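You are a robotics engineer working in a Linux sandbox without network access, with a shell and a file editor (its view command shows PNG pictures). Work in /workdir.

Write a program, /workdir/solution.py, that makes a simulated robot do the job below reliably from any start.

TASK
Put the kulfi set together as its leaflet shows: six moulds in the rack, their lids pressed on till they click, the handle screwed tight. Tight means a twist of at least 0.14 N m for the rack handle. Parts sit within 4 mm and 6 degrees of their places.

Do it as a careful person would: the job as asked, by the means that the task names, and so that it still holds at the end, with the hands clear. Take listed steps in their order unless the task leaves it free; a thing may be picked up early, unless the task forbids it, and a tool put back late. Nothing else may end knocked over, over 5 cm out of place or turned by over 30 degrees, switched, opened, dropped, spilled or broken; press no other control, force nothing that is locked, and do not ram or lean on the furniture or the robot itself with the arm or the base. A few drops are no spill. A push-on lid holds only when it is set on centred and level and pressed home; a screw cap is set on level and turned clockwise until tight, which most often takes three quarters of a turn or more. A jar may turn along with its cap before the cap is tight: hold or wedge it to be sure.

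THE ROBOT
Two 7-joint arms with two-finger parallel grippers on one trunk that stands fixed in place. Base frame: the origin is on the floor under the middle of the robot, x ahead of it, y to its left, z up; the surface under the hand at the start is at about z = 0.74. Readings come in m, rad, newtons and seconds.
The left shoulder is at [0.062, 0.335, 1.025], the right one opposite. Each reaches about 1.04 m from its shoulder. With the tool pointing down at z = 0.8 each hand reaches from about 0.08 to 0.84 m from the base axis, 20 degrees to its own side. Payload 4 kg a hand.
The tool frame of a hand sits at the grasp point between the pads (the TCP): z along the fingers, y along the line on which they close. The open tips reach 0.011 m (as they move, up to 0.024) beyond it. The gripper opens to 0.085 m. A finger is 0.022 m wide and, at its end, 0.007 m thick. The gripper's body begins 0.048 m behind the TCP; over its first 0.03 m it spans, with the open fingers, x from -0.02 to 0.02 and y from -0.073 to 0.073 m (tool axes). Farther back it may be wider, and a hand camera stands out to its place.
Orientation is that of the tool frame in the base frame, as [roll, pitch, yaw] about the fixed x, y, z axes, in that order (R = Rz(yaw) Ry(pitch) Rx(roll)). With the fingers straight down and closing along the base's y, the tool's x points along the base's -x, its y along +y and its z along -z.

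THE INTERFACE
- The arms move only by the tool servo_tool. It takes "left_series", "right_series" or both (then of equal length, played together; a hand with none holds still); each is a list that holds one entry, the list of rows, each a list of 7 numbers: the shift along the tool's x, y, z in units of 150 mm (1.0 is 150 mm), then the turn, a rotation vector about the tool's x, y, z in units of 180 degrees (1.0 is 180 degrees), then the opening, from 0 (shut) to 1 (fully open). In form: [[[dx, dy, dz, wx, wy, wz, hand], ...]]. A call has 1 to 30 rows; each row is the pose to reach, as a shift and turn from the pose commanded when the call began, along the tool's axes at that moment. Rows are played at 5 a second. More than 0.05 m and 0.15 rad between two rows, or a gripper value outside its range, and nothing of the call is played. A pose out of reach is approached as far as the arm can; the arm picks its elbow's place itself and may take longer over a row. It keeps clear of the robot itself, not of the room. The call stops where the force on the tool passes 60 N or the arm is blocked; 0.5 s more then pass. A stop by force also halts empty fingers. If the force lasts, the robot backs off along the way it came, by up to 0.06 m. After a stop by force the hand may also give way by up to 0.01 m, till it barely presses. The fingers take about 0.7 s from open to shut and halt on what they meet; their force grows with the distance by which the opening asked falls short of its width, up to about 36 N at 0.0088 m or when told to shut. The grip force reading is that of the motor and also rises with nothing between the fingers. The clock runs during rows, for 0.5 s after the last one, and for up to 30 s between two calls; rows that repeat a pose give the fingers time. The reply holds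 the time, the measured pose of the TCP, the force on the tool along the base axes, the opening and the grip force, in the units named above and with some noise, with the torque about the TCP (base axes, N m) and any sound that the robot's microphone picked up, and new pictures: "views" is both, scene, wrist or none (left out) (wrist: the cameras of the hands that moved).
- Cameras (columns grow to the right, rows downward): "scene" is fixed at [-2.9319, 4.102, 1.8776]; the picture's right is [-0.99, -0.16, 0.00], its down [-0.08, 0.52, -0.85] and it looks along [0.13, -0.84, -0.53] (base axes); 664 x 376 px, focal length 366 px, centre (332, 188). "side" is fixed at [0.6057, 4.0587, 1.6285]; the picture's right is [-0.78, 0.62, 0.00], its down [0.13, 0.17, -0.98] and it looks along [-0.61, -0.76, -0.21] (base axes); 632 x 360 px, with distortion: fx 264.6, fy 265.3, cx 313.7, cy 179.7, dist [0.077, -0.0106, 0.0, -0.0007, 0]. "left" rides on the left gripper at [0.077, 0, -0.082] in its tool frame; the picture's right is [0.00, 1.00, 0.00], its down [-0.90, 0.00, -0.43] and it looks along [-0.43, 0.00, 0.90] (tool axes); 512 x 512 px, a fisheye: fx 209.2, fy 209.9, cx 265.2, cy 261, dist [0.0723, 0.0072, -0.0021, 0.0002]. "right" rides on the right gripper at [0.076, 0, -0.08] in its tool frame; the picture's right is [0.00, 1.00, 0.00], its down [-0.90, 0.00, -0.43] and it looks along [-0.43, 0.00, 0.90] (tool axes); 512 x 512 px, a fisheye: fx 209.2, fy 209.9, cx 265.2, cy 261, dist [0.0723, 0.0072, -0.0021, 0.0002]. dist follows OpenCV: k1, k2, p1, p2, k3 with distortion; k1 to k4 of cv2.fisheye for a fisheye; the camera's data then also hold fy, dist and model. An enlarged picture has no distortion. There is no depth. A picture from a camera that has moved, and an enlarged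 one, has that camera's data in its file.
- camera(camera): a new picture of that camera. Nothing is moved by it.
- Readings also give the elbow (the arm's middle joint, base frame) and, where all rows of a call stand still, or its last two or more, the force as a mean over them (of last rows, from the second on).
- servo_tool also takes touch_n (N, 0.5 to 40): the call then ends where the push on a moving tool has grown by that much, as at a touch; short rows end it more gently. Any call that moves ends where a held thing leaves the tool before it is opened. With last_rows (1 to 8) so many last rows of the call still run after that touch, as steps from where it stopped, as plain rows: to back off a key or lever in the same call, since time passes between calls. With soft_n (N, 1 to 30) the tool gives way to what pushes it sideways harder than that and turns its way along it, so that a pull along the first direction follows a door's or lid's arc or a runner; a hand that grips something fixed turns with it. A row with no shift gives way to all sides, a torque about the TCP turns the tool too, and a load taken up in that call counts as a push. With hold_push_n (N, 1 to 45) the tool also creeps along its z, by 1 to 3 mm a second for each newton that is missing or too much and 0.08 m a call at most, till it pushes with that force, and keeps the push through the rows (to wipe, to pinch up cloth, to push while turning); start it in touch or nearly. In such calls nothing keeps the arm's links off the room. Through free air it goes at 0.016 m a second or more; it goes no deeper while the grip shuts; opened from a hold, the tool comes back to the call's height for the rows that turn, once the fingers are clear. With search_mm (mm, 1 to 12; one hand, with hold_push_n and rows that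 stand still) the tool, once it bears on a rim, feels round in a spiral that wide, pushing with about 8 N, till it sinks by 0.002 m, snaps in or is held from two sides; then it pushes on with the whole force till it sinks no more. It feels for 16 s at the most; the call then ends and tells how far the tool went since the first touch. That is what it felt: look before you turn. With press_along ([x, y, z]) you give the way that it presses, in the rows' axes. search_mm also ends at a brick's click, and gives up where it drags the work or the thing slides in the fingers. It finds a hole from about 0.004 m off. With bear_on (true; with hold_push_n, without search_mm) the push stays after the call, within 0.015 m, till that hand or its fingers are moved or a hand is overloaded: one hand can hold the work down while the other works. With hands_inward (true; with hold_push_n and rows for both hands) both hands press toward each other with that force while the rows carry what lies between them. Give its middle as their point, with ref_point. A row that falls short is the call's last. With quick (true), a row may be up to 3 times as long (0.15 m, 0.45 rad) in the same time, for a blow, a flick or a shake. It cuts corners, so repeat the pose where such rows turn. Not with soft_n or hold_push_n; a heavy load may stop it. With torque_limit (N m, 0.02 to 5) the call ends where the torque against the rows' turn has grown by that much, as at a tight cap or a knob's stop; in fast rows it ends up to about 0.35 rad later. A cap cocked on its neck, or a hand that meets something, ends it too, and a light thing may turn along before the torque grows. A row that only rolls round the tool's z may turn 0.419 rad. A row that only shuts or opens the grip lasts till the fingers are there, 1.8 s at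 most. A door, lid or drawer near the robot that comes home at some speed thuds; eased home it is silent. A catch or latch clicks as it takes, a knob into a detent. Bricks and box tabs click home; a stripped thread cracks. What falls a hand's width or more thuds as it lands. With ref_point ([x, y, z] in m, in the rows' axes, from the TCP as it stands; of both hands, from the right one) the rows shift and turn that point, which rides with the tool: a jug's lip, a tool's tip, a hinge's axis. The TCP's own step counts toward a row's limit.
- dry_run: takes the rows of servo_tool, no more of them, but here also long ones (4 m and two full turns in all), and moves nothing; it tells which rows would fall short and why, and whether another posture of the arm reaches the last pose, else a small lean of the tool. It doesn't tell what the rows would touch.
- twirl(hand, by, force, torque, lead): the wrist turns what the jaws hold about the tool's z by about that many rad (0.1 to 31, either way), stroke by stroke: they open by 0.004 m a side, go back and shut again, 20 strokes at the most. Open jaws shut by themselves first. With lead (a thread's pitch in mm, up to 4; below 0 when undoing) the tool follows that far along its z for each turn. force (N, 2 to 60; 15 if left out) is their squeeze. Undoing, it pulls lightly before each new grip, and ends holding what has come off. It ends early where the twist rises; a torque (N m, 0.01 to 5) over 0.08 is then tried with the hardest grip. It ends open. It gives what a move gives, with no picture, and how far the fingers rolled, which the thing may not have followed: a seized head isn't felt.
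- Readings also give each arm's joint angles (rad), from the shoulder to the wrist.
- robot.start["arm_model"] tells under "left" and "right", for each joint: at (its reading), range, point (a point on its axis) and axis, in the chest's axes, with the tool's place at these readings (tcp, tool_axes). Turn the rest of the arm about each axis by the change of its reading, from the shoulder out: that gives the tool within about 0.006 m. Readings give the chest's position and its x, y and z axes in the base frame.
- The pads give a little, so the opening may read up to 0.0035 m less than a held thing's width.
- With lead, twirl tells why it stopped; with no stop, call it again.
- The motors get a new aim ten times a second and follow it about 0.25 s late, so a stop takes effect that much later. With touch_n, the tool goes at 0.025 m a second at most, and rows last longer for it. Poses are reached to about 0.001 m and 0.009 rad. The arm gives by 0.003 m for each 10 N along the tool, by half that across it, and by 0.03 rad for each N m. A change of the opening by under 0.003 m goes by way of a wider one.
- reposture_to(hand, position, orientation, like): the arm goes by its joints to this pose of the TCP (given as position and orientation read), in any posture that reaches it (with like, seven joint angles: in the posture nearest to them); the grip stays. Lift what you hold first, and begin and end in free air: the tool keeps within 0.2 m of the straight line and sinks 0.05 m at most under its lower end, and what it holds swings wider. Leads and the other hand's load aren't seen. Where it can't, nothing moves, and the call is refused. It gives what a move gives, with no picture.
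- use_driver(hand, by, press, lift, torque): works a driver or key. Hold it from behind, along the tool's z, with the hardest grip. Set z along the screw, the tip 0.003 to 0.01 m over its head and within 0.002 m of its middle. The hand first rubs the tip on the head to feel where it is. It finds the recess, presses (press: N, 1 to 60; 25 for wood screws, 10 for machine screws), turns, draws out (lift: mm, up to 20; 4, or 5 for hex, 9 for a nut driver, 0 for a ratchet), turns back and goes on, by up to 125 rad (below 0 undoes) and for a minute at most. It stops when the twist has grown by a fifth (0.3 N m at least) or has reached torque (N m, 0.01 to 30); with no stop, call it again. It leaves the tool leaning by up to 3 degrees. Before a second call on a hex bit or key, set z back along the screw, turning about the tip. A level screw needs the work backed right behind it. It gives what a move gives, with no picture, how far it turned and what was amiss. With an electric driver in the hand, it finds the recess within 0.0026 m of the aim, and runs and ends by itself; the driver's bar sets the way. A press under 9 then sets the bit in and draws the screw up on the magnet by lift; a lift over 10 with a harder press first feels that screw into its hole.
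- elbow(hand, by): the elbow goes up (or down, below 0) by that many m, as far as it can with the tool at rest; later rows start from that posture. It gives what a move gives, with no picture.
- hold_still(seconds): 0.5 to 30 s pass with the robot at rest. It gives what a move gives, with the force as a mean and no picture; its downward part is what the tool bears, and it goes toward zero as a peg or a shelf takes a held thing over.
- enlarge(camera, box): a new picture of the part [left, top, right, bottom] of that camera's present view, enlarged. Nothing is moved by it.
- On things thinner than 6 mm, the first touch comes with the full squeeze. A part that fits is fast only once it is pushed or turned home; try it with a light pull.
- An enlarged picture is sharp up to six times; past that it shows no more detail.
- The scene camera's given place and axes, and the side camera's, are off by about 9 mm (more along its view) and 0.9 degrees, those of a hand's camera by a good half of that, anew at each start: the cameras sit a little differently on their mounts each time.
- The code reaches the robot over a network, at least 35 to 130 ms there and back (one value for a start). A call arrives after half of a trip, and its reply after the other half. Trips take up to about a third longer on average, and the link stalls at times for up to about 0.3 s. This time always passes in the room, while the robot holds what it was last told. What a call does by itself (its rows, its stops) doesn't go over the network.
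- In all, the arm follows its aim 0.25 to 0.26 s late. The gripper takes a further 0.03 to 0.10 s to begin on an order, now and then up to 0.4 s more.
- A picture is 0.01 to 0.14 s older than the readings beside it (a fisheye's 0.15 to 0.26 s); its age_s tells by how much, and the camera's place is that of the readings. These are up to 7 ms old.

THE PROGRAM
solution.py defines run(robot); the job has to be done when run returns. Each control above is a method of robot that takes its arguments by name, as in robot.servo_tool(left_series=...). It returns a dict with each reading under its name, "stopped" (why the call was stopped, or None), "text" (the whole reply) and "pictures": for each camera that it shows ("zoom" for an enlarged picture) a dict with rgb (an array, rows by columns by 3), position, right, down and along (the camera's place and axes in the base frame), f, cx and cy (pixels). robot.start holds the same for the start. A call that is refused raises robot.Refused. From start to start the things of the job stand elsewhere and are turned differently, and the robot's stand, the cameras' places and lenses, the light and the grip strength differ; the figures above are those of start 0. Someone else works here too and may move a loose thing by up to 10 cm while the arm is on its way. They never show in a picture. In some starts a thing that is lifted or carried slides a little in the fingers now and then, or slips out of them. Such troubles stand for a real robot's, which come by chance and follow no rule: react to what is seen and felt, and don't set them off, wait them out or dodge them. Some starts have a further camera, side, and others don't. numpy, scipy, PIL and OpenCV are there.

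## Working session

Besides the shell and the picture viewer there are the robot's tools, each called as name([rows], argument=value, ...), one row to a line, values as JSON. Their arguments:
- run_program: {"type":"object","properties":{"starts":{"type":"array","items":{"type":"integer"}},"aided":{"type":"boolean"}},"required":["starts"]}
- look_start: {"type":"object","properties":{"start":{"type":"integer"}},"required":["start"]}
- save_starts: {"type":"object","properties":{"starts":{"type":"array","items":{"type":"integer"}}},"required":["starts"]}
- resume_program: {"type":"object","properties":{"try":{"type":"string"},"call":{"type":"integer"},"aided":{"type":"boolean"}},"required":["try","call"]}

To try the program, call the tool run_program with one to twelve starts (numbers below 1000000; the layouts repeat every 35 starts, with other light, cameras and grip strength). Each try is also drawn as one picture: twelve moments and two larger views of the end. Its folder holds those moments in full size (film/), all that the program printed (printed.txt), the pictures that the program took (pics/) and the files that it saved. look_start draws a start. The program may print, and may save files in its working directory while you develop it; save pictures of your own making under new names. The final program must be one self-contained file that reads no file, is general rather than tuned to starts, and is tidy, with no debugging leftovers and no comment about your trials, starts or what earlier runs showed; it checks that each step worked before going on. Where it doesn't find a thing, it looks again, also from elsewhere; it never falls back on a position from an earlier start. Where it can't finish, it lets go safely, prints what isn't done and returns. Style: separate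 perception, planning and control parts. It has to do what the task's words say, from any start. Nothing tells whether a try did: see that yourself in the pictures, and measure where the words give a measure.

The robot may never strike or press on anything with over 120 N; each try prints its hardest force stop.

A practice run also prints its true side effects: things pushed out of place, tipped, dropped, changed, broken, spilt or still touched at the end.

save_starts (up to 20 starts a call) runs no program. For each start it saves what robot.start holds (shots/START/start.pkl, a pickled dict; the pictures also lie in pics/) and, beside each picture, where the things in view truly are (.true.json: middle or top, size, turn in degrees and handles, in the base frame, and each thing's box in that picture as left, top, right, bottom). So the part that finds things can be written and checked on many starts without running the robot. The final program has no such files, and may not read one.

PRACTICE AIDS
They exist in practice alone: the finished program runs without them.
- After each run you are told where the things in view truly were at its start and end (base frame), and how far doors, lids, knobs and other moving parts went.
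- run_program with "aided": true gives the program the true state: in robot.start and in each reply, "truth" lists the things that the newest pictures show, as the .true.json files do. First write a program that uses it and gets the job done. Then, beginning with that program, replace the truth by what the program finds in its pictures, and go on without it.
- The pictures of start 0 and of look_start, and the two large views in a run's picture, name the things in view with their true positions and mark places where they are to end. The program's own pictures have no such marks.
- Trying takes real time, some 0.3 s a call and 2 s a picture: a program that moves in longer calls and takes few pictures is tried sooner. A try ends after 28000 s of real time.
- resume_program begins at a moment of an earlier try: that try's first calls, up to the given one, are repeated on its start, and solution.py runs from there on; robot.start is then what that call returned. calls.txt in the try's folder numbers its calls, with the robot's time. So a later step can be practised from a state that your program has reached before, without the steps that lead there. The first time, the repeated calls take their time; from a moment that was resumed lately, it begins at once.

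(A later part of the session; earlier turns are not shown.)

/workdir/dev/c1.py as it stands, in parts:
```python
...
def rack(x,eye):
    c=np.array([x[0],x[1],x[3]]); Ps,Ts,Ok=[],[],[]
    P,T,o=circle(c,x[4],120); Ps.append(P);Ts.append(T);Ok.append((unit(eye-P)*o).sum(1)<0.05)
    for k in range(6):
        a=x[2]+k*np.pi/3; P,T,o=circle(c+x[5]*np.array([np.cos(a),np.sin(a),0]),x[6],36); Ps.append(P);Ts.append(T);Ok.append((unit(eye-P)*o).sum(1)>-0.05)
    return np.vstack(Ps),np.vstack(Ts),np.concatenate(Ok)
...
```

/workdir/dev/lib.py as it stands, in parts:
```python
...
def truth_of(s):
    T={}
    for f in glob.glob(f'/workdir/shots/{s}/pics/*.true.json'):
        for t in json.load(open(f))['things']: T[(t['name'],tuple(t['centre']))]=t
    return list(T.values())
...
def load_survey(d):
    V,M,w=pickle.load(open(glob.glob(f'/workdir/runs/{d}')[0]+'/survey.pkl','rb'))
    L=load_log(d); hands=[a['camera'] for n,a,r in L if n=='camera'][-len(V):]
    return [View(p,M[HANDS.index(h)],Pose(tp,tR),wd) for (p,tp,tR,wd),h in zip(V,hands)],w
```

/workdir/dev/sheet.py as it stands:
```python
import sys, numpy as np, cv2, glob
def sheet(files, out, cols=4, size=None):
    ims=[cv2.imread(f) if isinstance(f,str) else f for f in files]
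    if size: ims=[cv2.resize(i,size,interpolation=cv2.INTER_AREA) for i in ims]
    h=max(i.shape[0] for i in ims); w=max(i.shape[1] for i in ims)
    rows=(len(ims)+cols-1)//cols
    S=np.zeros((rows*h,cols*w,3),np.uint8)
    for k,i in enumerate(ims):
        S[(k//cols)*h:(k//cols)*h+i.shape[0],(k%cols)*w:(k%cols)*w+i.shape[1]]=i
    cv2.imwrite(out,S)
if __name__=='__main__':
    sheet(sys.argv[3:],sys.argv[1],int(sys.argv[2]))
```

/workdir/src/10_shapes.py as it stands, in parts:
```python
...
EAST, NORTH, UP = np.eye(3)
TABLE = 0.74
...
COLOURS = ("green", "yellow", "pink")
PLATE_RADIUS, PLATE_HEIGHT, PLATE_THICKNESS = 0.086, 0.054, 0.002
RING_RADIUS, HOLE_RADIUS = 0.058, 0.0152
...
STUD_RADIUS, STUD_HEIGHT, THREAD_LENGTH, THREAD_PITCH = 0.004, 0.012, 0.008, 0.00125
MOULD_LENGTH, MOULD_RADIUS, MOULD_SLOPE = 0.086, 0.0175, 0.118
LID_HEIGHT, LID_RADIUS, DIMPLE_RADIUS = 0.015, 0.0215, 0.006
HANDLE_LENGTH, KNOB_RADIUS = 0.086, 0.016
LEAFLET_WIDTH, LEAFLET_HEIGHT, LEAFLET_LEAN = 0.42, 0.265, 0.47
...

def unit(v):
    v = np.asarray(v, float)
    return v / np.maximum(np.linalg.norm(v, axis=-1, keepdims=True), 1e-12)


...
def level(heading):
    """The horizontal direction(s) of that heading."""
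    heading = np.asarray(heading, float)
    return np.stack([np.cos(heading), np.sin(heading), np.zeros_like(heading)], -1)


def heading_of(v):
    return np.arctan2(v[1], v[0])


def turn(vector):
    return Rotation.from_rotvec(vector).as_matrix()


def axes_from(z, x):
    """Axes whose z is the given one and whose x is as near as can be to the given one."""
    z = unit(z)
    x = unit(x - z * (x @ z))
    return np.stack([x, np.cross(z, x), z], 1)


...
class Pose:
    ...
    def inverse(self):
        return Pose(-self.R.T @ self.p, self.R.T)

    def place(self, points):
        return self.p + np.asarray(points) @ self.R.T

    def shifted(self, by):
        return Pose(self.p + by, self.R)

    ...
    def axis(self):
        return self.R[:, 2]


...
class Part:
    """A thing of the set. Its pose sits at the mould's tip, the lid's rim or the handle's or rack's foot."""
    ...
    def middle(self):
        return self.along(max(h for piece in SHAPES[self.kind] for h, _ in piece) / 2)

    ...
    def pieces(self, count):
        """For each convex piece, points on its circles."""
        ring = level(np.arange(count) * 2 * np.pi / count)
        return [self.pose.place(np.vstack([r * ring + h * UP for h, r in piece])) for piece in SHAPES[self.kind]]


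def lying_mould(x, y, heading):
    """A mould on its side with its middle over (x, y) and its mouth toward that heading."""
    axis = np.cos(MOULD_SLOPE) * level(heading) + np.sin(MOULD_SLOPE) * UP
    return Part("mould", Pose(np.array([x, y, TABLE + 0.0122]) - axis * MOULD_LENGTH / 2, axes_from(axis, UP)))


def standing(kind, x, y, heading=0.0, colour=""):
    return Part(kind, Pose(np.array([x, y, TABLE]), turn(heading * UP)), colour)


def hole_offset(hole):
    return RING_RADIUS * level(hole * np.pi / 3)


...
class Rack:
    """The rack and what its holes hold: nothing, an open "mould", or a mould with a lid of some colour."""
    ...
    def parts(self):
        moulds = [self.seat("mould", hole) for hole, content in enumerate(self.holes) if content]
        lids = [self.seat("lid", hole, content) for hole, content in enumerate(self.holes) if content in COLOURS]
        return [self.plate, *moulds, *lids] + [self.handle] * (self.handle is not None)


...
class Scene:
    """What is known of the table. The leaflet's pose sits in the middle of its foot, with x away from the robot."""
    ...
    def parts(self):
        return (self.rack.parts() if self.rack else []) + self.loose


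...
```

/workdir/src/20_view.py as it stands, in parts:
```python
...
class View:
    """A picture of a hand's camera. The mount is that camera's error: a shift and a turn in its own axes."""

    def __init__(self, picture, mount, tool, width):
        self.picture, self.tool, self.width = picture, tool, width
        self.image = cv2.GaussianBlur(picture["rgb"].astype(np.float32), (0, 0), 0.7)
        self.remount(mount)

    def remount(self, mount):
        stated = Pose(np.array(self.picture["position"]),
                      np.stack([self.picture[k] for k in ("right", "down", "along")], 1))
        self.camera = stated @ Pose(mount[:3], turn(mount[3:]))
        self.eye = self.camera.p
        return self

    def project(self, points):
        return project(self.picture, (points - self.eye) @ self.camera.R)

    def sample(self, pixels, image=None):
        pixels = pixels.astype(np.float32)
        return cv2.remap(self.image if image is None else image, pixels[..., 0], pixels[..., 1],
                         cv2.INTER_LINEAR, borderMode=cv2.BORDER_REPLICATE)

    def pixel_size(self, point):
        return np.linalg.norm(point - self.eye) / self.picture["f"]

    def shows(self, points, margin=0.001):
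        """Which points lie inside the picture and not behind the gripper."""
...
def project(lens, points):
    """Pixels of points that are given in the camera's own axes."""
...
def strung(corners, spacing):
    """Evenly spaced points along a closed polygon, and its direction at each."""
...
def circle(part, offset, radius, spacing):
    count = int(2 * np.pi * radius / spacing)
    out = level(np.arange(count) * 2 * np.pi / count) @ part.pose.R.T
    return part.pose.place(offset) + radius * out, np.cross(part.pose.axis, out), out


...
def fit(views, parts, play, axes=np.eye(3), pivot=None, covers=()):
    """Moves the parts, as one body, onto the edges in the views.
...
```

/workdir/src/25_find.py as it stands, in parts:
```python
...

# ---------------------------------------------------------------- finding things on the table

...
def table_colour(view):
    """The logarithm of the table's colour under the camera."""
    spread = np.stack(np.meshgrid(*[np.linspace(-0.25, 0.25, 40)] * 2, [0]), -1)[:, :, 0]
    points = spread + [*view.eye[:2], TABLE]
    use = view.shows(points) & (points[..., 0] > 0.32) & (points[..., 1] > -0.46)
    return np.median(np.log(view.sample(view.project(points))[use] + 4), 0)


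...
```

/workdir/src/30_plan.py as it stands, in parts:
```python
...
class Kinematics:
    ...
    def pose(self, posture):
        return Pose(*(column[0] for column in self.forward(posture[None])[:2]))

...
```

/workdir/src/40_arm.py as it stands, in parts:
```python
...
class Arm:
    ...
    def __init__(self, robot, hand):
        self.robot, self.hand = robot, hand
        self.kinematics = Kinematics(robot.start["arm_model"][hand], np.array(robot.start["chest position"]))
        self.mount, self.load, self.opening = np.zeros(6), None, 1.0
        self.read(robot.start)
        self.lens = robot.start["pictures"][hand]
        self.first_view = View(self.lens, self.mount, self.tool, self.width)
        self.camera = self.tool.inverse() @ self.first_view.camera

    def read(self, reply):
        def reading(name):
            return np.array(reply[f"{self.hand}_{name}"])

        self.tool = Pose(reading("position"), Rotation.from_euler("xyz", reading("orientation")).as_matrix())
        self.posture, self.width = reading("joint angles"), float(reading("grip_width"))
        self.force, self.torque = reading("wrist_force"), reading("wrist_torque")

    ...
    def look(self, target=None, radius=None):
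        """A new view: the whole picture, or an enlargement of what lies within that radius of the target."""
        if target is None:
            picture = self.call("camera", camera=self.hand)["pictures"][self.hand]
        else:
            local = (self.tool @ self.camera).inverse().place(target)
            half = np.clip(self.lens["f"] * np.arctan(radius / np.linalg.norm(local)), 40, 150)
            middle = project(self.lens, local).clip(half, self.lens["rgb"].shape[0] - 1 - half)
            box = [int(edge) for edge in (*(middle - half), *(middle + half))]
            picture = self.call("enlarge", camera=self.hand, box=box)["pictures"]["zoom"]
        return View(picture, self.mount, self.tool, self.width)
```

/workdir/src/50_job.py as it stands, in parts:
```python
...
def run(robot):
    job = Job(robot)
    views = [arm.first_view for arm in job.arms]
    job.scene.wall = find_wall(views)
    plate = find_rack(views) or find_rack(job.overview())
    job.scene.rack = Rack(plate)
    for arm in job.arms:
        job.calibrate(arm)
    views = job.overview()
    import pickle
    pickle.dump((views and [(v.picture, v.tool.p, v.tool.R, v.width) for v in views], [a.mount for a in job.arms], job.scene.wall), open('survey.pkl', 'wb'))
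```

View /workdir/dev/a.png

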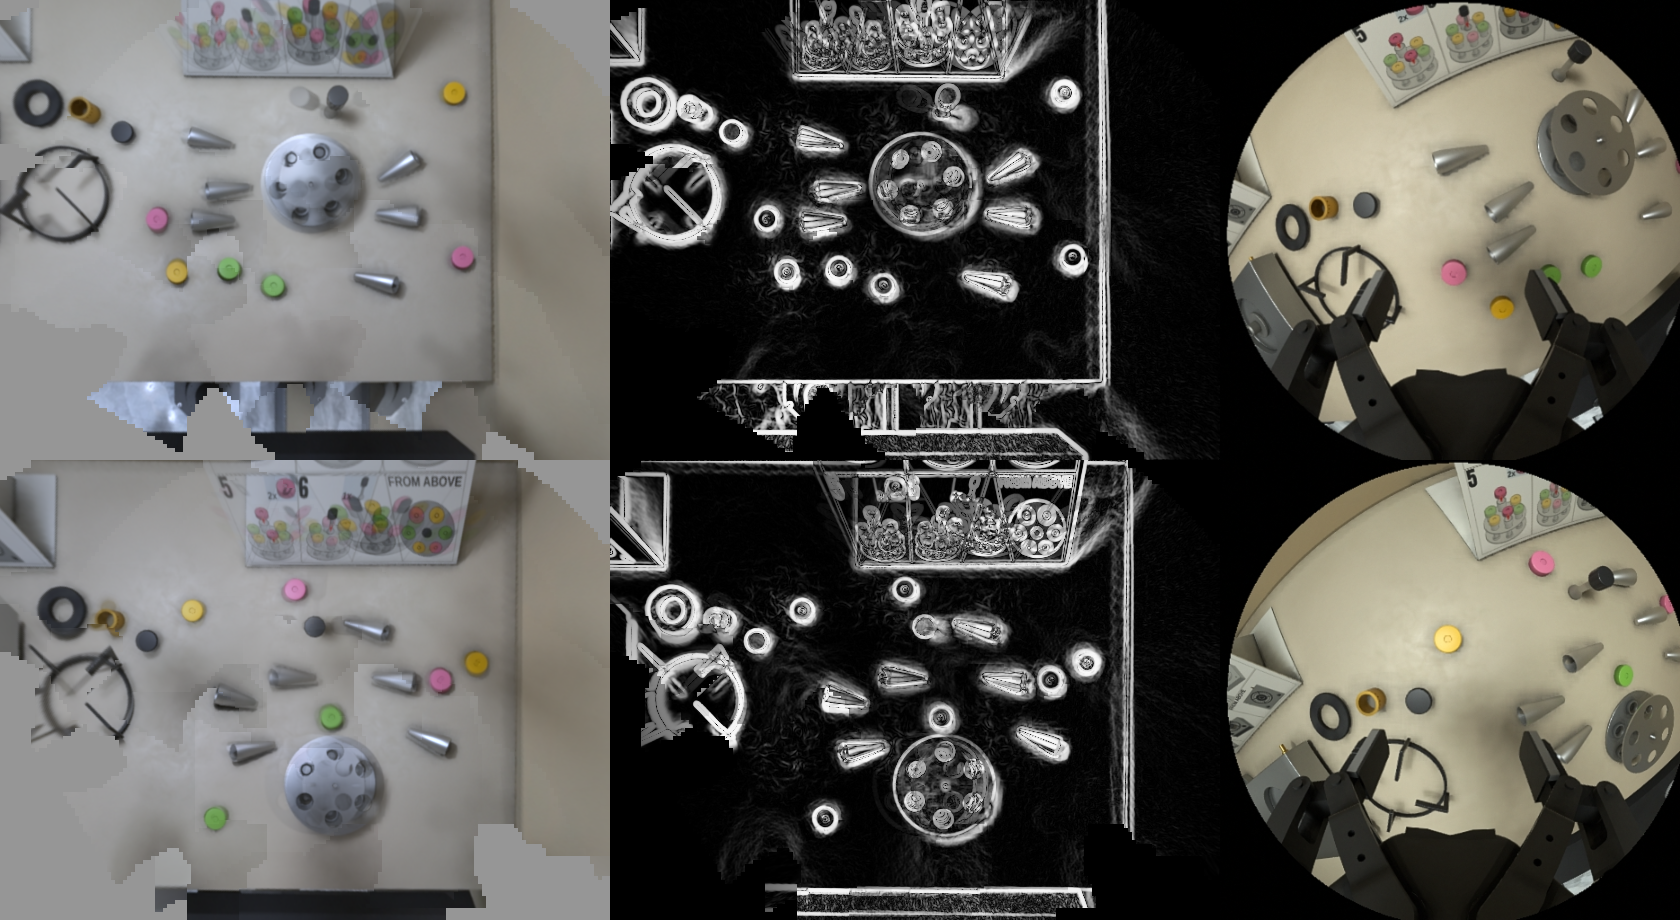

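```bash
cd /workdir && python - <<'E'
s=open('src/20_view.py').read()
s=s.replace('''    def __init__(self, picture, mount, tool, width):
        self.picture, self.tool, self.width = picture, tool, width
        self.image = cv2.GaussianBlur(picture["rgb"].astype(np.float32), (0, 0), 0.7)
        self.remount(mount)
''','''    def __init__(self, picture, mount, tool, width, table=None):
        self.picture, self.tool, self.width = picture, tool, width
        self.image = cv2.GaussianBlur(picture["rgb"].astype(np.float32), (0, 0), 0.7)
        self.remount(mount)
        self.table = self.table_colour() if table is None else table
''')
s=s.replace('''    def pixel_size(self, point):
        return np.linalg.norm(point - self.eye) / self.picture["f"]
''','''    def table_colour(self):
        """The logarithm of the table's colour round the camera's foot."""
        points = np.stack(np.meshgrid(*[np.linspace(-0.3, 0.3, 40)] * 2, [0]), -1)[:, :, 0] + [*self.eye[:2], TABLE]
        use = self.shows(points) & (points[..., 0] > 0.32) & (points[..., 1] > -0.46)
        return np.median(np.log(self.sample(self.project(points))[use] + 4), 0)

    def tone(self, points):
        """Brightness, redness and blueness against the table's, for a sheet of points."""
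        red, green, blue = np.moveaxis(np.log(self.sample(self.project(points)) + 4) - self.table, 2, 0)
        return np.dstack([(red + green + blue) / 3, red - green, blue - (red + green) / 2]).astype(np.float32)
''')
open('src/20_view.py','w').write(s)
s=open('src/25_find.py').read()
head=s[:s.index('# ---------------------------------------------------------------- finding things on the table')]
open('src/25_find.py','w').write(head+'''# ---------------------------------------------------------------- the table seen from above

CELL = 0.002
GRID = np.stack(np.meshgrid(np.arange(0.16, 1.08, CELL), np.arange(-0.72, 0.50, CELL), indexing="ij"), -1)


class TopView:
    """Views laid flat at some height and blended; the steeper a view looks down on a cell, the more it counts."""

    def __init__(self, views, height):
        points = np.dstack([GRID, np.full(GRID.shape[:2], TABLE + height)])
        weights = []
        for view in views:
            shown = cv2.erode(view.shows(points[::4, ::4], 0.005).astype(np.uint8), None)
            shown = cv2.resize(shown, GRID.shape[1::-1], interpolation=cv2.INTER_NEAREST)
            weights.append(shown * unit(view.eye - points)[..., 2] ** 6)
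        self.weights = np.array(weights, np.float32)
        self.tones = np.array([view.tone(points) for view in views])
        self.tone = self.blend(self.tones)

    def blend(self, layers):
        return (self.weights[..., None] * layers).sum(0) / (self.weights.sum(0)[..., None] + 0.005)

    def edges(self):
        """The edges' directions as unit vectors of the doubled angle, shorter where an edge is faint."""
        along_x, along_y = (np.array([cv2.Sobel(tone, -1, *order) / 8 for tone in self.tones]) for order in ((0, 1), (1, 0)))
        doubled = np.stack([(along_x ** 2 - along_y ** 2).sum(3), 2 * (along_x * along_y).sum(3)], 3)
        return self.blend(doubled / ((along_x ** 2 + along_y ** 2).sum(3, keepdims=True) + 0.03 ** 2))


def peaks(score, floor, count, apart):
    """The cells of the highest peaks of a map."""
    high = (score == ndimage.maximum_filter(score, int(apart / CELL))) & (score > floor)
    return [tuple(cell) for cell in np.argwhere(high)[np.argsort(-score[high])[:count]]]


def plan_of(part):
    """A part's edges as they are seen from far above: points and directions."""
    rings = []
    for piece in part.pieces(36):
        corners = cv2.convexHull(piece[:, :2].astype(np.float32), returnPoints=False)[:, 0]
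        rings.append(strung(piece[corners] * [1, 1, 0], 0.001))
    if part.kind == "rack":
        rings += [circle(part, hole_offset(hole), HOLE_RADIUS, 0.001)[:2] for hole in range(6)]
    return tuple(np.vstack(column) for column in zip(*rings))


def match_plan(edges, plan, step, span):
    """For each cell, how well the plan matches the edges there at the best of some headings, and that heading."""
    best, best_heading = np.full(GRID.shape[:2], -1.0), np.zeros(GRID.shape[:2])
    for heading in np.radians(np.arange(-span / 2, span / 2, step)):
        points, ahead = (column @ turn(heading * UP).T for column in plan)
        cells = np.rint(points[:, :2] / CELL).astype(int)
        half = np.abs(cells).max(0) + 2
        stencil = np.zeros((*(2 * half + 1), 2), np.float32)
        doubled = np.stack([ahead[:, 1] ** 2 - ahead[:, 0] ** 2, -2 * ahead[:, 0] * ahead[:, 1]], 1)
        np.add.at(stencil, tuple((cells + half).T), doubled / len(points))
        stencil = cv2.GaussianBlur(stencil, (0, 0), 0.6)
        score = sum(cv2.filter2D(edges[..., k], -1, stencil[..., k], borderType=cv2.BORDER_CONSTANT) for k in (0, 1))
        best_heading[score > best] = heading
        best = np.maximum(best, score)
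    return best, best_heading


def steepest(views, point, count=2):
    """The views that look down on the point most steeply, among those that show it."""
    shown = [view for view in views if view.shows(point[None], 0.004)[0]]
    return sorted(shown, key=lambda view: -unit(view.eye - point)[2])[:count]


def find_wall(views):
    """The y of the dark seam where the table meets the wall on the right, or None."""
    top = TopView(views, 0)
    seam = ndimage.gaussian_filter(top.tone[..., 0], (3, 1.5), order=(0, 2))
    seam += 0.2 * ndimage.gaussian_filter(top.tone[..., 2], (3, 3), order=(0, 1))
    seam[ndimage.minimum_filter(top.weights.sum(0), 9) < 0.02] = 0
    rows = (GRID[:, 0, 0] > 0.3) & (GRID[:, 0, 0] < 0.75)
    score = np.median(ndimage.maximum_filter1d(seam[rows], 3, axis=1), axis=0) * (GRID[0, :, 1] < -0.35)
    return GRID[0, score.argmax(), 1] if score.max() > 0.002 else None


def find_leaflet(views):
    """The leaflet's pose, from the straight edge of its foot with bare table before it and paper behind, or None."""
    top = TopView(views, 0.003)
    along = np.arange(-LEAFLET_WIDTH / 2, LEAFLET_WIDTH / 2, 0.001)[:, None] * NORTH
    score, heading = match_plan(top.edges(), (along, np.tile(NORTH, (len(along), 1))), 1, 20)
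    paper = ndimage.uniform_filter(top.tone[..., 2].clip(0, 0.15), (7, int(LEAFLET_WIDTH / CELL)))
    score *= (np.roll(paper, -7, 0) - np.roll(paper, 9, 0)).clip(0) * (GRID[..., 0] > 0.6) * (GRID[..., 1] < 0.2)
    cells = peaks(score, 0.01, 1, 0.05)
    return Pose(np.array([*GRID[cells[0]], TABLE]), turn(heading[cells[0]] * UP)) if cells else None


def on_leaflet(leaflet, points):
    """Which of these points lie where the leaflet stands or where it hides the table."""
    if leaflet is None:
        return np.zeros(points.shape[:-1], bool)
    x, y, _ = np.moveaxis(leaflet.inverse().place(points), -1, 0)
    return (x > -0.008) & (np.abs(y) < LEAFLET_WIDTH / 2 + 0.01 + 0.15 * x)


# ---------------------------------------------------------------- finding the parts

LID_TINTS = {"green": (-0.36, -0.39), "yellow": (0.16, -1.1), "pink": (0.53, 0.1)}
ON_TABLE = np.array([1, 1, 0, 0, 0, 0])


def likeness(tone, colour):
    """How much of a lid's tint a tone has: 1 for all of it, and less than 0 for another hue."""
    tint = np.array(LID_TINTS[colour])
    along = tone[..., 1:] @ tint / (tint @ tint)
    return along.clip(max=1) - 2 * np.abs(tone[..., 1:] @ [tint[1], -tint[0]]) / (tint @ tint) / along.clip(1)


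def tone_of(views, part):
    """The typical tone of a part, or of the handle's knob."""
    points = part.pieces(16)[0]
    points = points.mean(0) + 0.55 * (points - points.mean(0))
    tones = np.vstack([view.tone(points[None])[0][view.shows(points)] for view in views])
    return np.median(tones, 0) if len(tones) else np.zeros(3)


def looks_like(views, part):
    """Whether the colours inside a part's outline are those of its kind."""
    tone = tone_of(views, part)
    if part.kind == "lid":
        return likeness(tone, part.colour) > 0.15
    return abs(tone[1]) < 0.2 and tone[2] > -0.12 and (part.kind != "handle" or tone[0] < -0.15)


def refit(views, part, reach, covers=()):
    """The part as it rests on the table within that reach of where it was, and its support; 0 if it isn't there."""
    spin = 0 if abs(part.pose.axis[2]) > 0.9 else min(0.5, 40 * reach)
    (part,), support = fit(views, [part], [reach, reach, 0, 0, 0, spin], covers=covers)
    return part, support * looks_like(views, part)


def drafts_by_plan(top, shape, span, floor, count):
    """Likely places of a shape, which is a part that rests at the origin."""
    score, heading = match_plan(top.edges(), plan_of(shape), min(10, span), span)
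    return [replace(shape, pose=Pose(np.array([*GRID[cell], 0]), turn(heading[cell] * UP)) @ shape.pose)
            for cell in peaks(score, floor, count, 0.02)]


def lid_drafts(top):
    for colour in COLOURS:
        patches = ndimage.gaussian_filter((likeness(top.tone, colour) > 0.2).astype(float), 5)
        for cell in peaks(patches, 0.25, 8, 0.04):
            yield standing("lid", *GRID[cell], colour=colour)


def find_loose(views, scene):
    """The parts that lie or stand on the table, each with its support, the best first."""
    low, high = TopView(views, 0.012), TopView(views, HANDLE_LENGTH - 0.004)
    knob = Part("handle", Pose(TABLE * UP))
    drafts = [*lid_drafts(low), *drafts_by_plan(low, lying("mould", 0, 0, 0), 360, 0.2, 40),
              *drafts_by_plan(low, lying("handle", 0, 0, 0), 360, 0.25, 20)]
    drafts += drafts_by_plan(high, knob, 1, 0.1, 40)
    covers = scene.rack.parts()
    found = []
    for draft in drafts:
        seen = steepest(views, draft.middle)
        under_rack = np.linalg.norm((draft.middle - scene.rack.plate.pose.p)[:2]) < PLATE_RADIUS
        if seen and not under_rack and not on_leaflet(scene.leaflet, draft.middle) and looks_like(seen, draft):
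            found.append(refit(seen, draft, 0.005, covers))
    return sorted(found, key=lambda pair: -pair[1])


def find_plate(views):
    """The rack's plate as the one view shows it that shows it best, or None."""
    found = []
    for view in views:
        score, heading = match_plan(TopView([view], PLATE_HEIGHT).edges(), plan_of(standing("rack", 0, 0)), 6, 60)
        for cell in peaks(score, 0.15, 2, 0.05):
            (plate,), support = fit([view], [standing("rack", *GRID[cell], heading[cell])], [0.005, 0.005, 0, 0, 0, 0.06])
            found.append((score[cell] * support, plate))
    quality, plate = max(found, key=lambda pair: pair[0], default=(0, None))
    return plate if quality > 0.1 else None


''')
s=open('src/10_shapes.py').read()
a=s.index('def lying_mould'); b=s.index('def standing')
s=s[:a]+'''def lying(kind, x, y, heading, colour=""):
    """A part on its side, with its middle over (x, y) and its top toward that heading."""
    slope, height = LYING[kind]
    part = Part(kind, Pose(np.zeros(3), axes_from(np.cos(slope) * level(heading) + np.sin(slope) * UP, UP)), colour)
    return replace(part, pose=part.pose.shifted([x, y, TABLE + height] - part.middle))


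'''+s[b:]
s=s.replace("MOULD_LENGTH, MOULD_RADIUS, MOULD_SLOPE = 0.086, 0.0175, 0.118","MOULD_LENGTH, MOULD_RADIUS = 0.086, 0.0175")
s=s.replace('''

def unit(v):''','''# On its side: the slope of a part's axis and the height of its middle.
LYING = {"mould": (0.118, 0.0122), "lid": (0.0, LID_RADIUS), "handle": (0.03, 0.0153)}


def unit(v):''',1)
open('src/10_shapes.py','w').write(s)
s=open('src/50_job.py').read().replace('find_rack','find_plate'); open('src/50_job.py','w').write(s)
s=open('src/40_arm.py').read()
s=s.replace('''        self.camera = self.tool.inverse() @ self.first_view.camera
''','''        self.camera, self.table = self.tool.inverse() @ self.first_view.camera, self.first_view.table
''').replace("return View(picture, self.mount, self.tool, self.width)","return View(picture, self.mount, self.tool, self.width, self.table if target is not None else None)")
open('src/40_arm.py','w').write(s)
E
cat > dev/v2.py <<'E'
from lib import *
for s in map(int,sys.argv[1:]):
    V,w=load_survey(f'01[23]_start{s}'); T=truth_of(s); t=time.time()
    tr=[t for t in T if t['name']=='kulfi rack'][0]
    sc=Scene(wall=w,rack=Rack(standing('rack',*tr['centre'][:2],np.radians(tr['yaw']))))
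    sc.leaflet=find_leaflet(V); t1=time.time()
    F=find_loose(V,sc)
    print(s,'wall %.3f %.3f'%(w,find_wall(V)),'leaflet',sc.leaflet and (sc.leaflet.p[:2]+[.0965,0],round(np.degrees(heading_of(sc.leaflet.R[:,0])))),'%.1f %.1f'%(t1-t,time.time()-t1),len(F))
    good=[];bad=[];used=set()
    for p,su in F:
        d=[np.linalg.norm(p.middle-t['centre']) if p.kind in t['name'].split()[-1] and p.colour in t['name'] else 9 for t in T]; k=int(np.argmin(d))
        if d[k]<0.004 and k not in used: used.add(k); good.append('%s%.2f/%.1f'%(p.kind[0],su,d[k]*1000))
        elif su>0.2: bad.append('%s%s%.2f(%.2f,%.2f)'%(p.kind[0],'^' if p.pose.axis[2]>.9 else '',su,*p.middle[:2]))
    print('  ',len(good),' '.join(good)); print('   bad',' '.join(bad[:10]))
E
python dev/v2.py 1 3 8 10 12 19
```

```text
1 wall -0.536 -0.540 leaflet (array([ 0.9145, -0.21  ]), 1) 4.9 27.5 53
   13 l0.86/1.8 m0.84/1.2 l0.83/1.1 l0.82/0.9 l0.78/0.6 h0.78/0.6 m0.74/1.2 m0.74/1.5 m0.73/1.1 m0.72/1.1 l0.68/0.8 m0.63/0.4 l0.61/1.9
   bad m0.57(0.91,0.42) m0.52(0.60,0.44) m0.50(0.59,0.44) m0.49(0.90,0.40) m0.47(0.94,0.45) m0.47(0.60,-0.38) m0.46(0.55,0.47) m0.46(0.94,0.40) m0.45(0.52,0.30) m0.43(1.04,-0.46)
3 wall -0.482 -0.492 leaflet (array([ 0.9485, -0.148 ]), -1) 3.4 26.6 46
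   12 h0.86/0.4 l0.82/1.9 l0.80/0.5 m0.78/0.7 l0.77/1.2 l0.76/2.5 m0.76/0.3 l0.75/1.5 m0.71/0.7 m0.69/0.7 l0.66/1.3 m0.58/2.4
   bad m0.76(0.42,-0.07) m0.66(0.54,0.07) l^0.63(0.76,0.33) m0.56(1.00,0.45) m0.54(0.91,0.47) m0.49(0.52,-0.29) m0.46(0.87,0.48) m0.46(0.20,0.06) m0.45(0.93,0.45) m0.45(0.20,-0.30)
8 wall -0.546 -0.540 leaflet (array([ 0.9685, -0.204 ]), 1) 4.6 29.6 47
   12 l0.80/2.3 h0.76/1.3 m0.76/3.5 l0.73/1.0 l0.71/0.9 l0.70/2.5 m0.70/1.4 l0.69/1.4 l0.66/0.7 m0.66/1.9 m0.65/3.5 m0.61/2.1
   bad m0.65(0.92,0.42) m0.62(1.00,0.48) m0.51(1.01,0.40) m0.50(0.94,0.40) m0.50(0.68,0.43) m0.49(0.96,0.46) m0.48(0.99,0.45) l^0.48(0.76,0.27) m0.47(1.00,0.45) m0.45(0.74,-0.24)
10 wall -0.486 -0.492 leaflet (array([ 1.0285, -0.072 ]), -1) 4.6 26.5 51
   12 l0.85/0.5 l0.84/0.6 h0.84/1.4 l0.81/1.9 l0.79/0.9 m0.77/0.5 l0.77/1.0 l0.76/0.5 m0.71/0.9 m0.68/0.8 m0.66/1.5 m0.58/0.8
   bad m0.66(1.01,0.47) m0.58(0.51,-0.26) m0.57(1.02,0.45) h0.48(0.27,-0.04) m0.48(0.89,0.36) m0.47(0.27,-0.06) m0.45(0.30,-0.34) m0.45(0.20,-0.07) m0.43(0.26,-0.07) l^0.42(0.86,0.33)
12 wall -0.596 -0.590 leaflet (array([ 1.1645, -0.192 ]), -2) 3.3 24.9 69
   13 l0.85/0.7 l0.84/0.9 h0.83/0.3 m0.81/0.5 l0.79/1.3 l0.78/0.7 m0.75/0.7 m0.71/0.7 m0.69/0.8 l0.68/2.4 l0.66/1.1 m0.65/0.3 m0.60/1.8
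   bad m0.62(0.94,0.39) m0.61(0.89,0.44) m0.57(0.94,0.35) m0.52(0.87,0.46) m0.52(0.95,0.36) m0.49(0.51,-0.05) m0.48(1.01,0.35) m0.47(0.48,-0.44) m0.46(0.98,0.42) m0.46(0.89,-0.24)
19 wall -0.496 -0.492 leaflet (array([ 1.0025, -0.112 ]), 1) 5.1 30.7 53
   12 l0.88/0.7 h0.87/1.3 l0.81/0.7 l0.81/1.1 m0.80/1.4 l0.79/0.8 m0.78/0.2 m0.77/0.9 m0.76/0.5 m0.74/0.8 l0.74/1.9 m0.72/0.4
   bad l^0.75(0.86,0.33) m0.67(1.01,0.47) m0.57(1.02,0.46) m0.57(0.30,0.06) m0.57(0.57,0.07) m0.55(0.70,0.48) m0.48(0.89,0.36) m0.48(0.30,0.08) m0.46(0.27,-0.07) m0.43(0.69,-0.30)
```

```bash
cd /workdir && cat > dev/v3.py <<'E'
from lib import *
ims=[]
for s in (1,3,8,10,12,19):
    V,w=load_survey(f'012_start{s}'); T=truth_of(s)
    low=TopView(V,0.012)
    t=cv2.GaussianBlur(low.tone,(0,0),1)
    ims.append(np.dstack([(t[...,2]*500+100),(t[...,1]*500+100),(t[...,0]*100+150)]).clip(0,255).astype(np.uint8)[::-1,::-1])
    out=[]
    for th in T+[dict(name='brass lid',centre=[[c['centre'] for c in T if c['name']=='crown cover'][0][0]+.042,[c['centre'] for c in T if c['name']=='crown cover'][0][1]+.073])]:
        k=th['name'].split()[-1]
        if k in('mould','lid','handle','cover'):
            c=np.array(th['centre'][:2]); m=np.linalg.norm(GRID-c,axis=2)<(0.016 if k=='lid' else 0.008)
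            tt=(TopView(V,0.082) if k=='handle' else low).tone[m]
            if k!='lid' or th['name'][0] in 'yb': out.append('%s(%.2f %.2f %.2f|%.2f)'%(th['name'][0]+k[0],*np.median(tt,0),tt[:,0].std()))
    print(s,' '.join(sorted(out)))
cv2.imwrite('dev/a.png',np.vstack([np.hstack([i[...,0] for i in ims[:3]]),np.hstack([i[...,0] for i in ims[3:]])]))
E
python dev/v3.py
```

```text
Traceback (most recent call last):
  File "/workdir/dev/v3.py", line 9, in <module>
    for th in T+[dict(name='brass lid',centre=[[c['centre'] for c in T if c['name']=='crown cover'][0][0]+.042,[c['centre'] for c in T if c['name']=='crown cover'][0][1]+.073])]:
                                               ~~~~~~~~~~~~~~~~~~~~~~~~~~~~~~~~~~~~~~~~~~~~~~~~~~~~^^^
IndexError: list index out of range
```

View /workdir/dev/a.png

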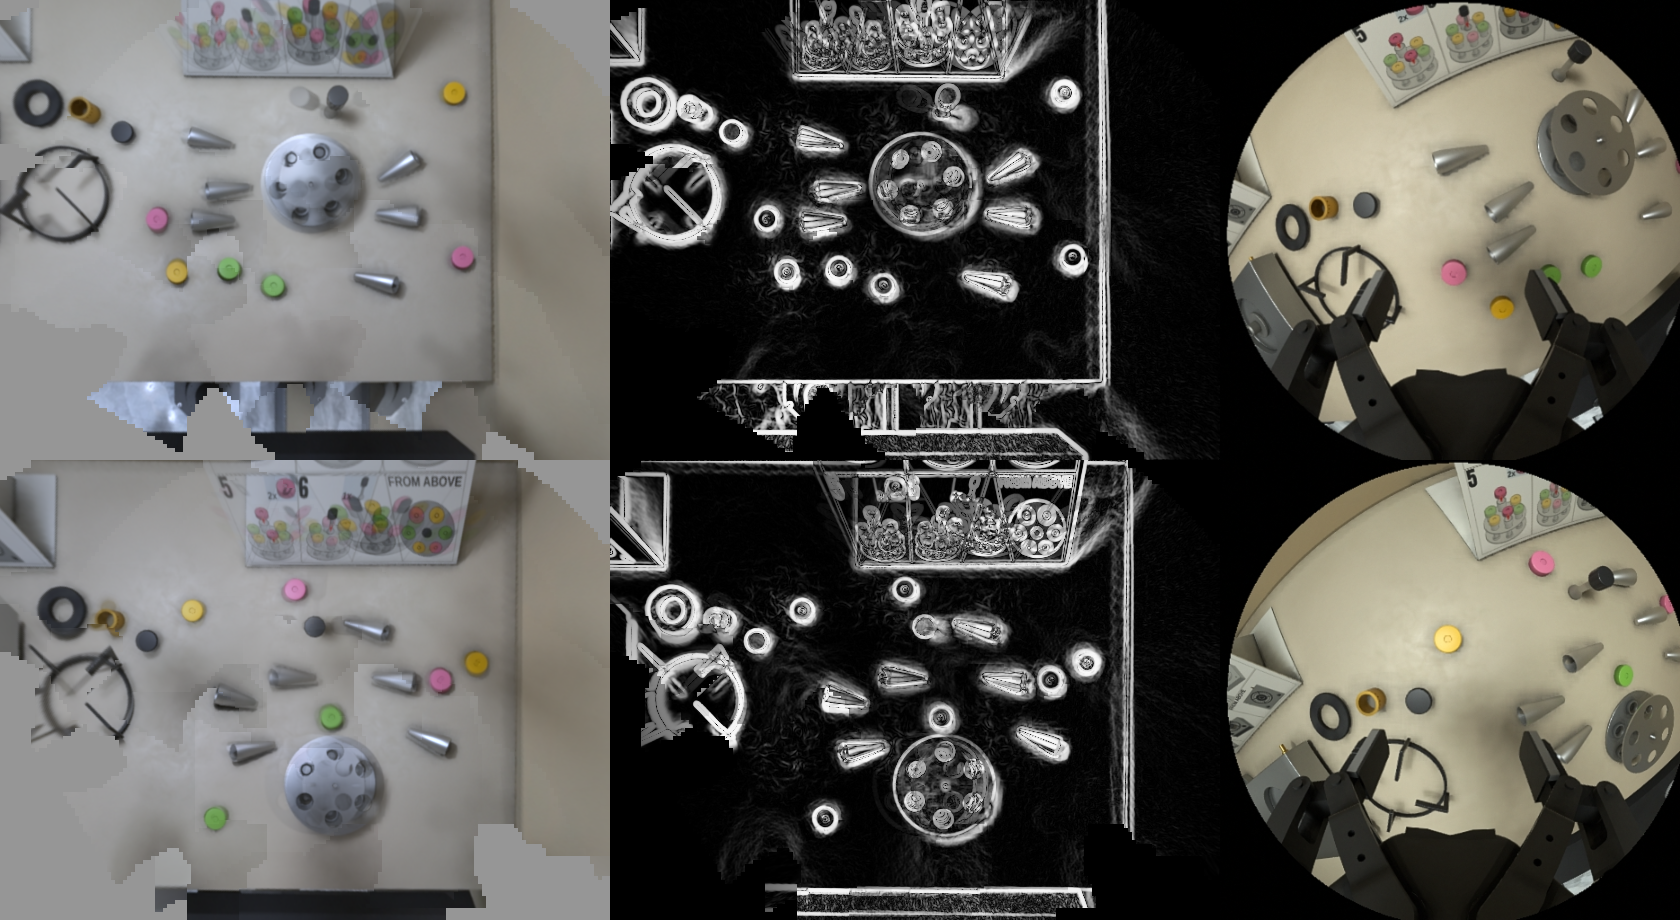

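```bash
cd /workdir && python - <<'E'
s=open('dev/v3.py').read()
a=s.index("    for th in T+["); b=s.index("        k=th['name']")
s=s[:a]+"    cx,cy={1:(.715,.205),3:(.715,.255),8:(.715,.205),10:(.815,.255),12:(.715,.155),19:(.815,.255)}[s]\n    for th in T+[dict(name='brass lid',centre=[cx+.042,cy+.073])]:\n"+s[b:]
s=s.replace("cv2.imwrite('dev/a.png',np.vstack([np.hstack([i[...,0] for i in ims[:3]]),np.hstack([i[...,0] for i in ims[3:]])]))","cv2.imwrite('dev/a.png',cv2.resize(np.vstack([np.hstack([i[...,0] for i in ims[:3]]),np.hstack([i[...,0] for i in ims[3:]])]),None,fx=.7,fy=.7,interpolation=cv2.INTER_AREA))")
open('dev/v3.py','w').write(s)
E
python dev/v3.py
```

```text
1 bl(-0.53 0.16 -0.57|0.31) km(-0.05 -0.04 0.11|0.34) km(-0.13 -0.04 0.10|0.13) km(-0.25 -0.02 0.06|0.16) km(-0.33 0.01 -0.02|0.05) km(0.27 -0.03 0.09|0.28) km(0.27 -0.05 0.14|0.36) rh(-0.94 -0.07 0.19|0.07) yl(-0.18 0.16 -1.05|0.05) yl(-0.72 0.23 -1.74|0.07)
3 bl(-0.66 0.23 -0.79|0.26) km(-0.18 -0.02 0.05|0.12) km(-0.34 -0.01 0.01|0.08) km(-0.47 -0.01 0.04|0.21) km(0.15 -0.07 0.16|0.35) km(0.17 -0.06 0.13|0.24) km(0.18 -0.05 0.12|0.19) rh(-0.31 -0.06 0.16|0.09) yl(-0.27 0.16 -1.13|0.07) yl(0.10 0.11 -0.64|0.05)
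8 bl(-0.54 0.16 -0.58|0.31) cc(-0.73 -0.07 0.18|0.04) km(-0.31 0.00 0.01|0.06) km(-0.37 -0.00 0.05|0.19) km(-0.46 -0.00 0.01|0.07) km(0.14 -0.04 0.12|0.18) km(0.17 -0.05 0.12|0.12) km(0.28 -0.06 0.16|0.35) rh(-0.74 -0.06 0.15|0.11) yl(-0.75 0.22 -1.88|0.07) yl(0.08 0.11 -0.62|0.04)
10 bl(-0.76 0.25 -0.94|0.58) cc(-0.59 -0.08 0.18|0.03) km(-0.13 -0.03 0.07|0.11) km(-0.13 -0.04 0.08|0.10) km(-0.36 -0.03 0.05|0.10) km(0.11 -0.06 0.14|0.28) km(0.16 -0.06 0.16|0.34) km(0.20 -0.06 0.15|0.17) rh(-0.84 -0.07 0.18|0.05) yl(-0.09 0.13 -0.79|0.05) yl(-0.44 0.19 -1.58|0.07)
12 bl(-0.43 0.10 -0.37|0.32) cc(-0.62 -0.06 0.17|0.05) km(-0.21 -0.02 0.07|0.14) km(-0.26 -0.01 0.04|0.12) km(-0.29 -0.00 0.02|0.06) km(0.21 -0.04 0.12|0.14) km(0.26 -0.05 0.15|0.24) km(0.32 -0.05 0.13|0.26) rh(-0.86 -0.06 0.19|0.04) yl(-0.13 0.15 -0.97|0.06) yl(-0.39 0.20 -1.44|0.07)
19 bl(-0.81 0.24 -0.92|0.72) cc(-0.58 -0.06 0.15|0.03) km(-0.11 -0.02 0.07|0.13) km(-0.34 -0.00 0.03|0.15) km(-0.34 -0.01 0.01|0.14) km(0.11 -0.06 0.16|0.15) km(0.20 -0.06 0.18|0.18) km(0.20 -0.06 0.18|0.25) rh(-0.55 -0.06 0.18|0.06) yl(-0.19 0.03 -0.77|0.05) yl(-0.59 0.19 -1.78|0.08)
```

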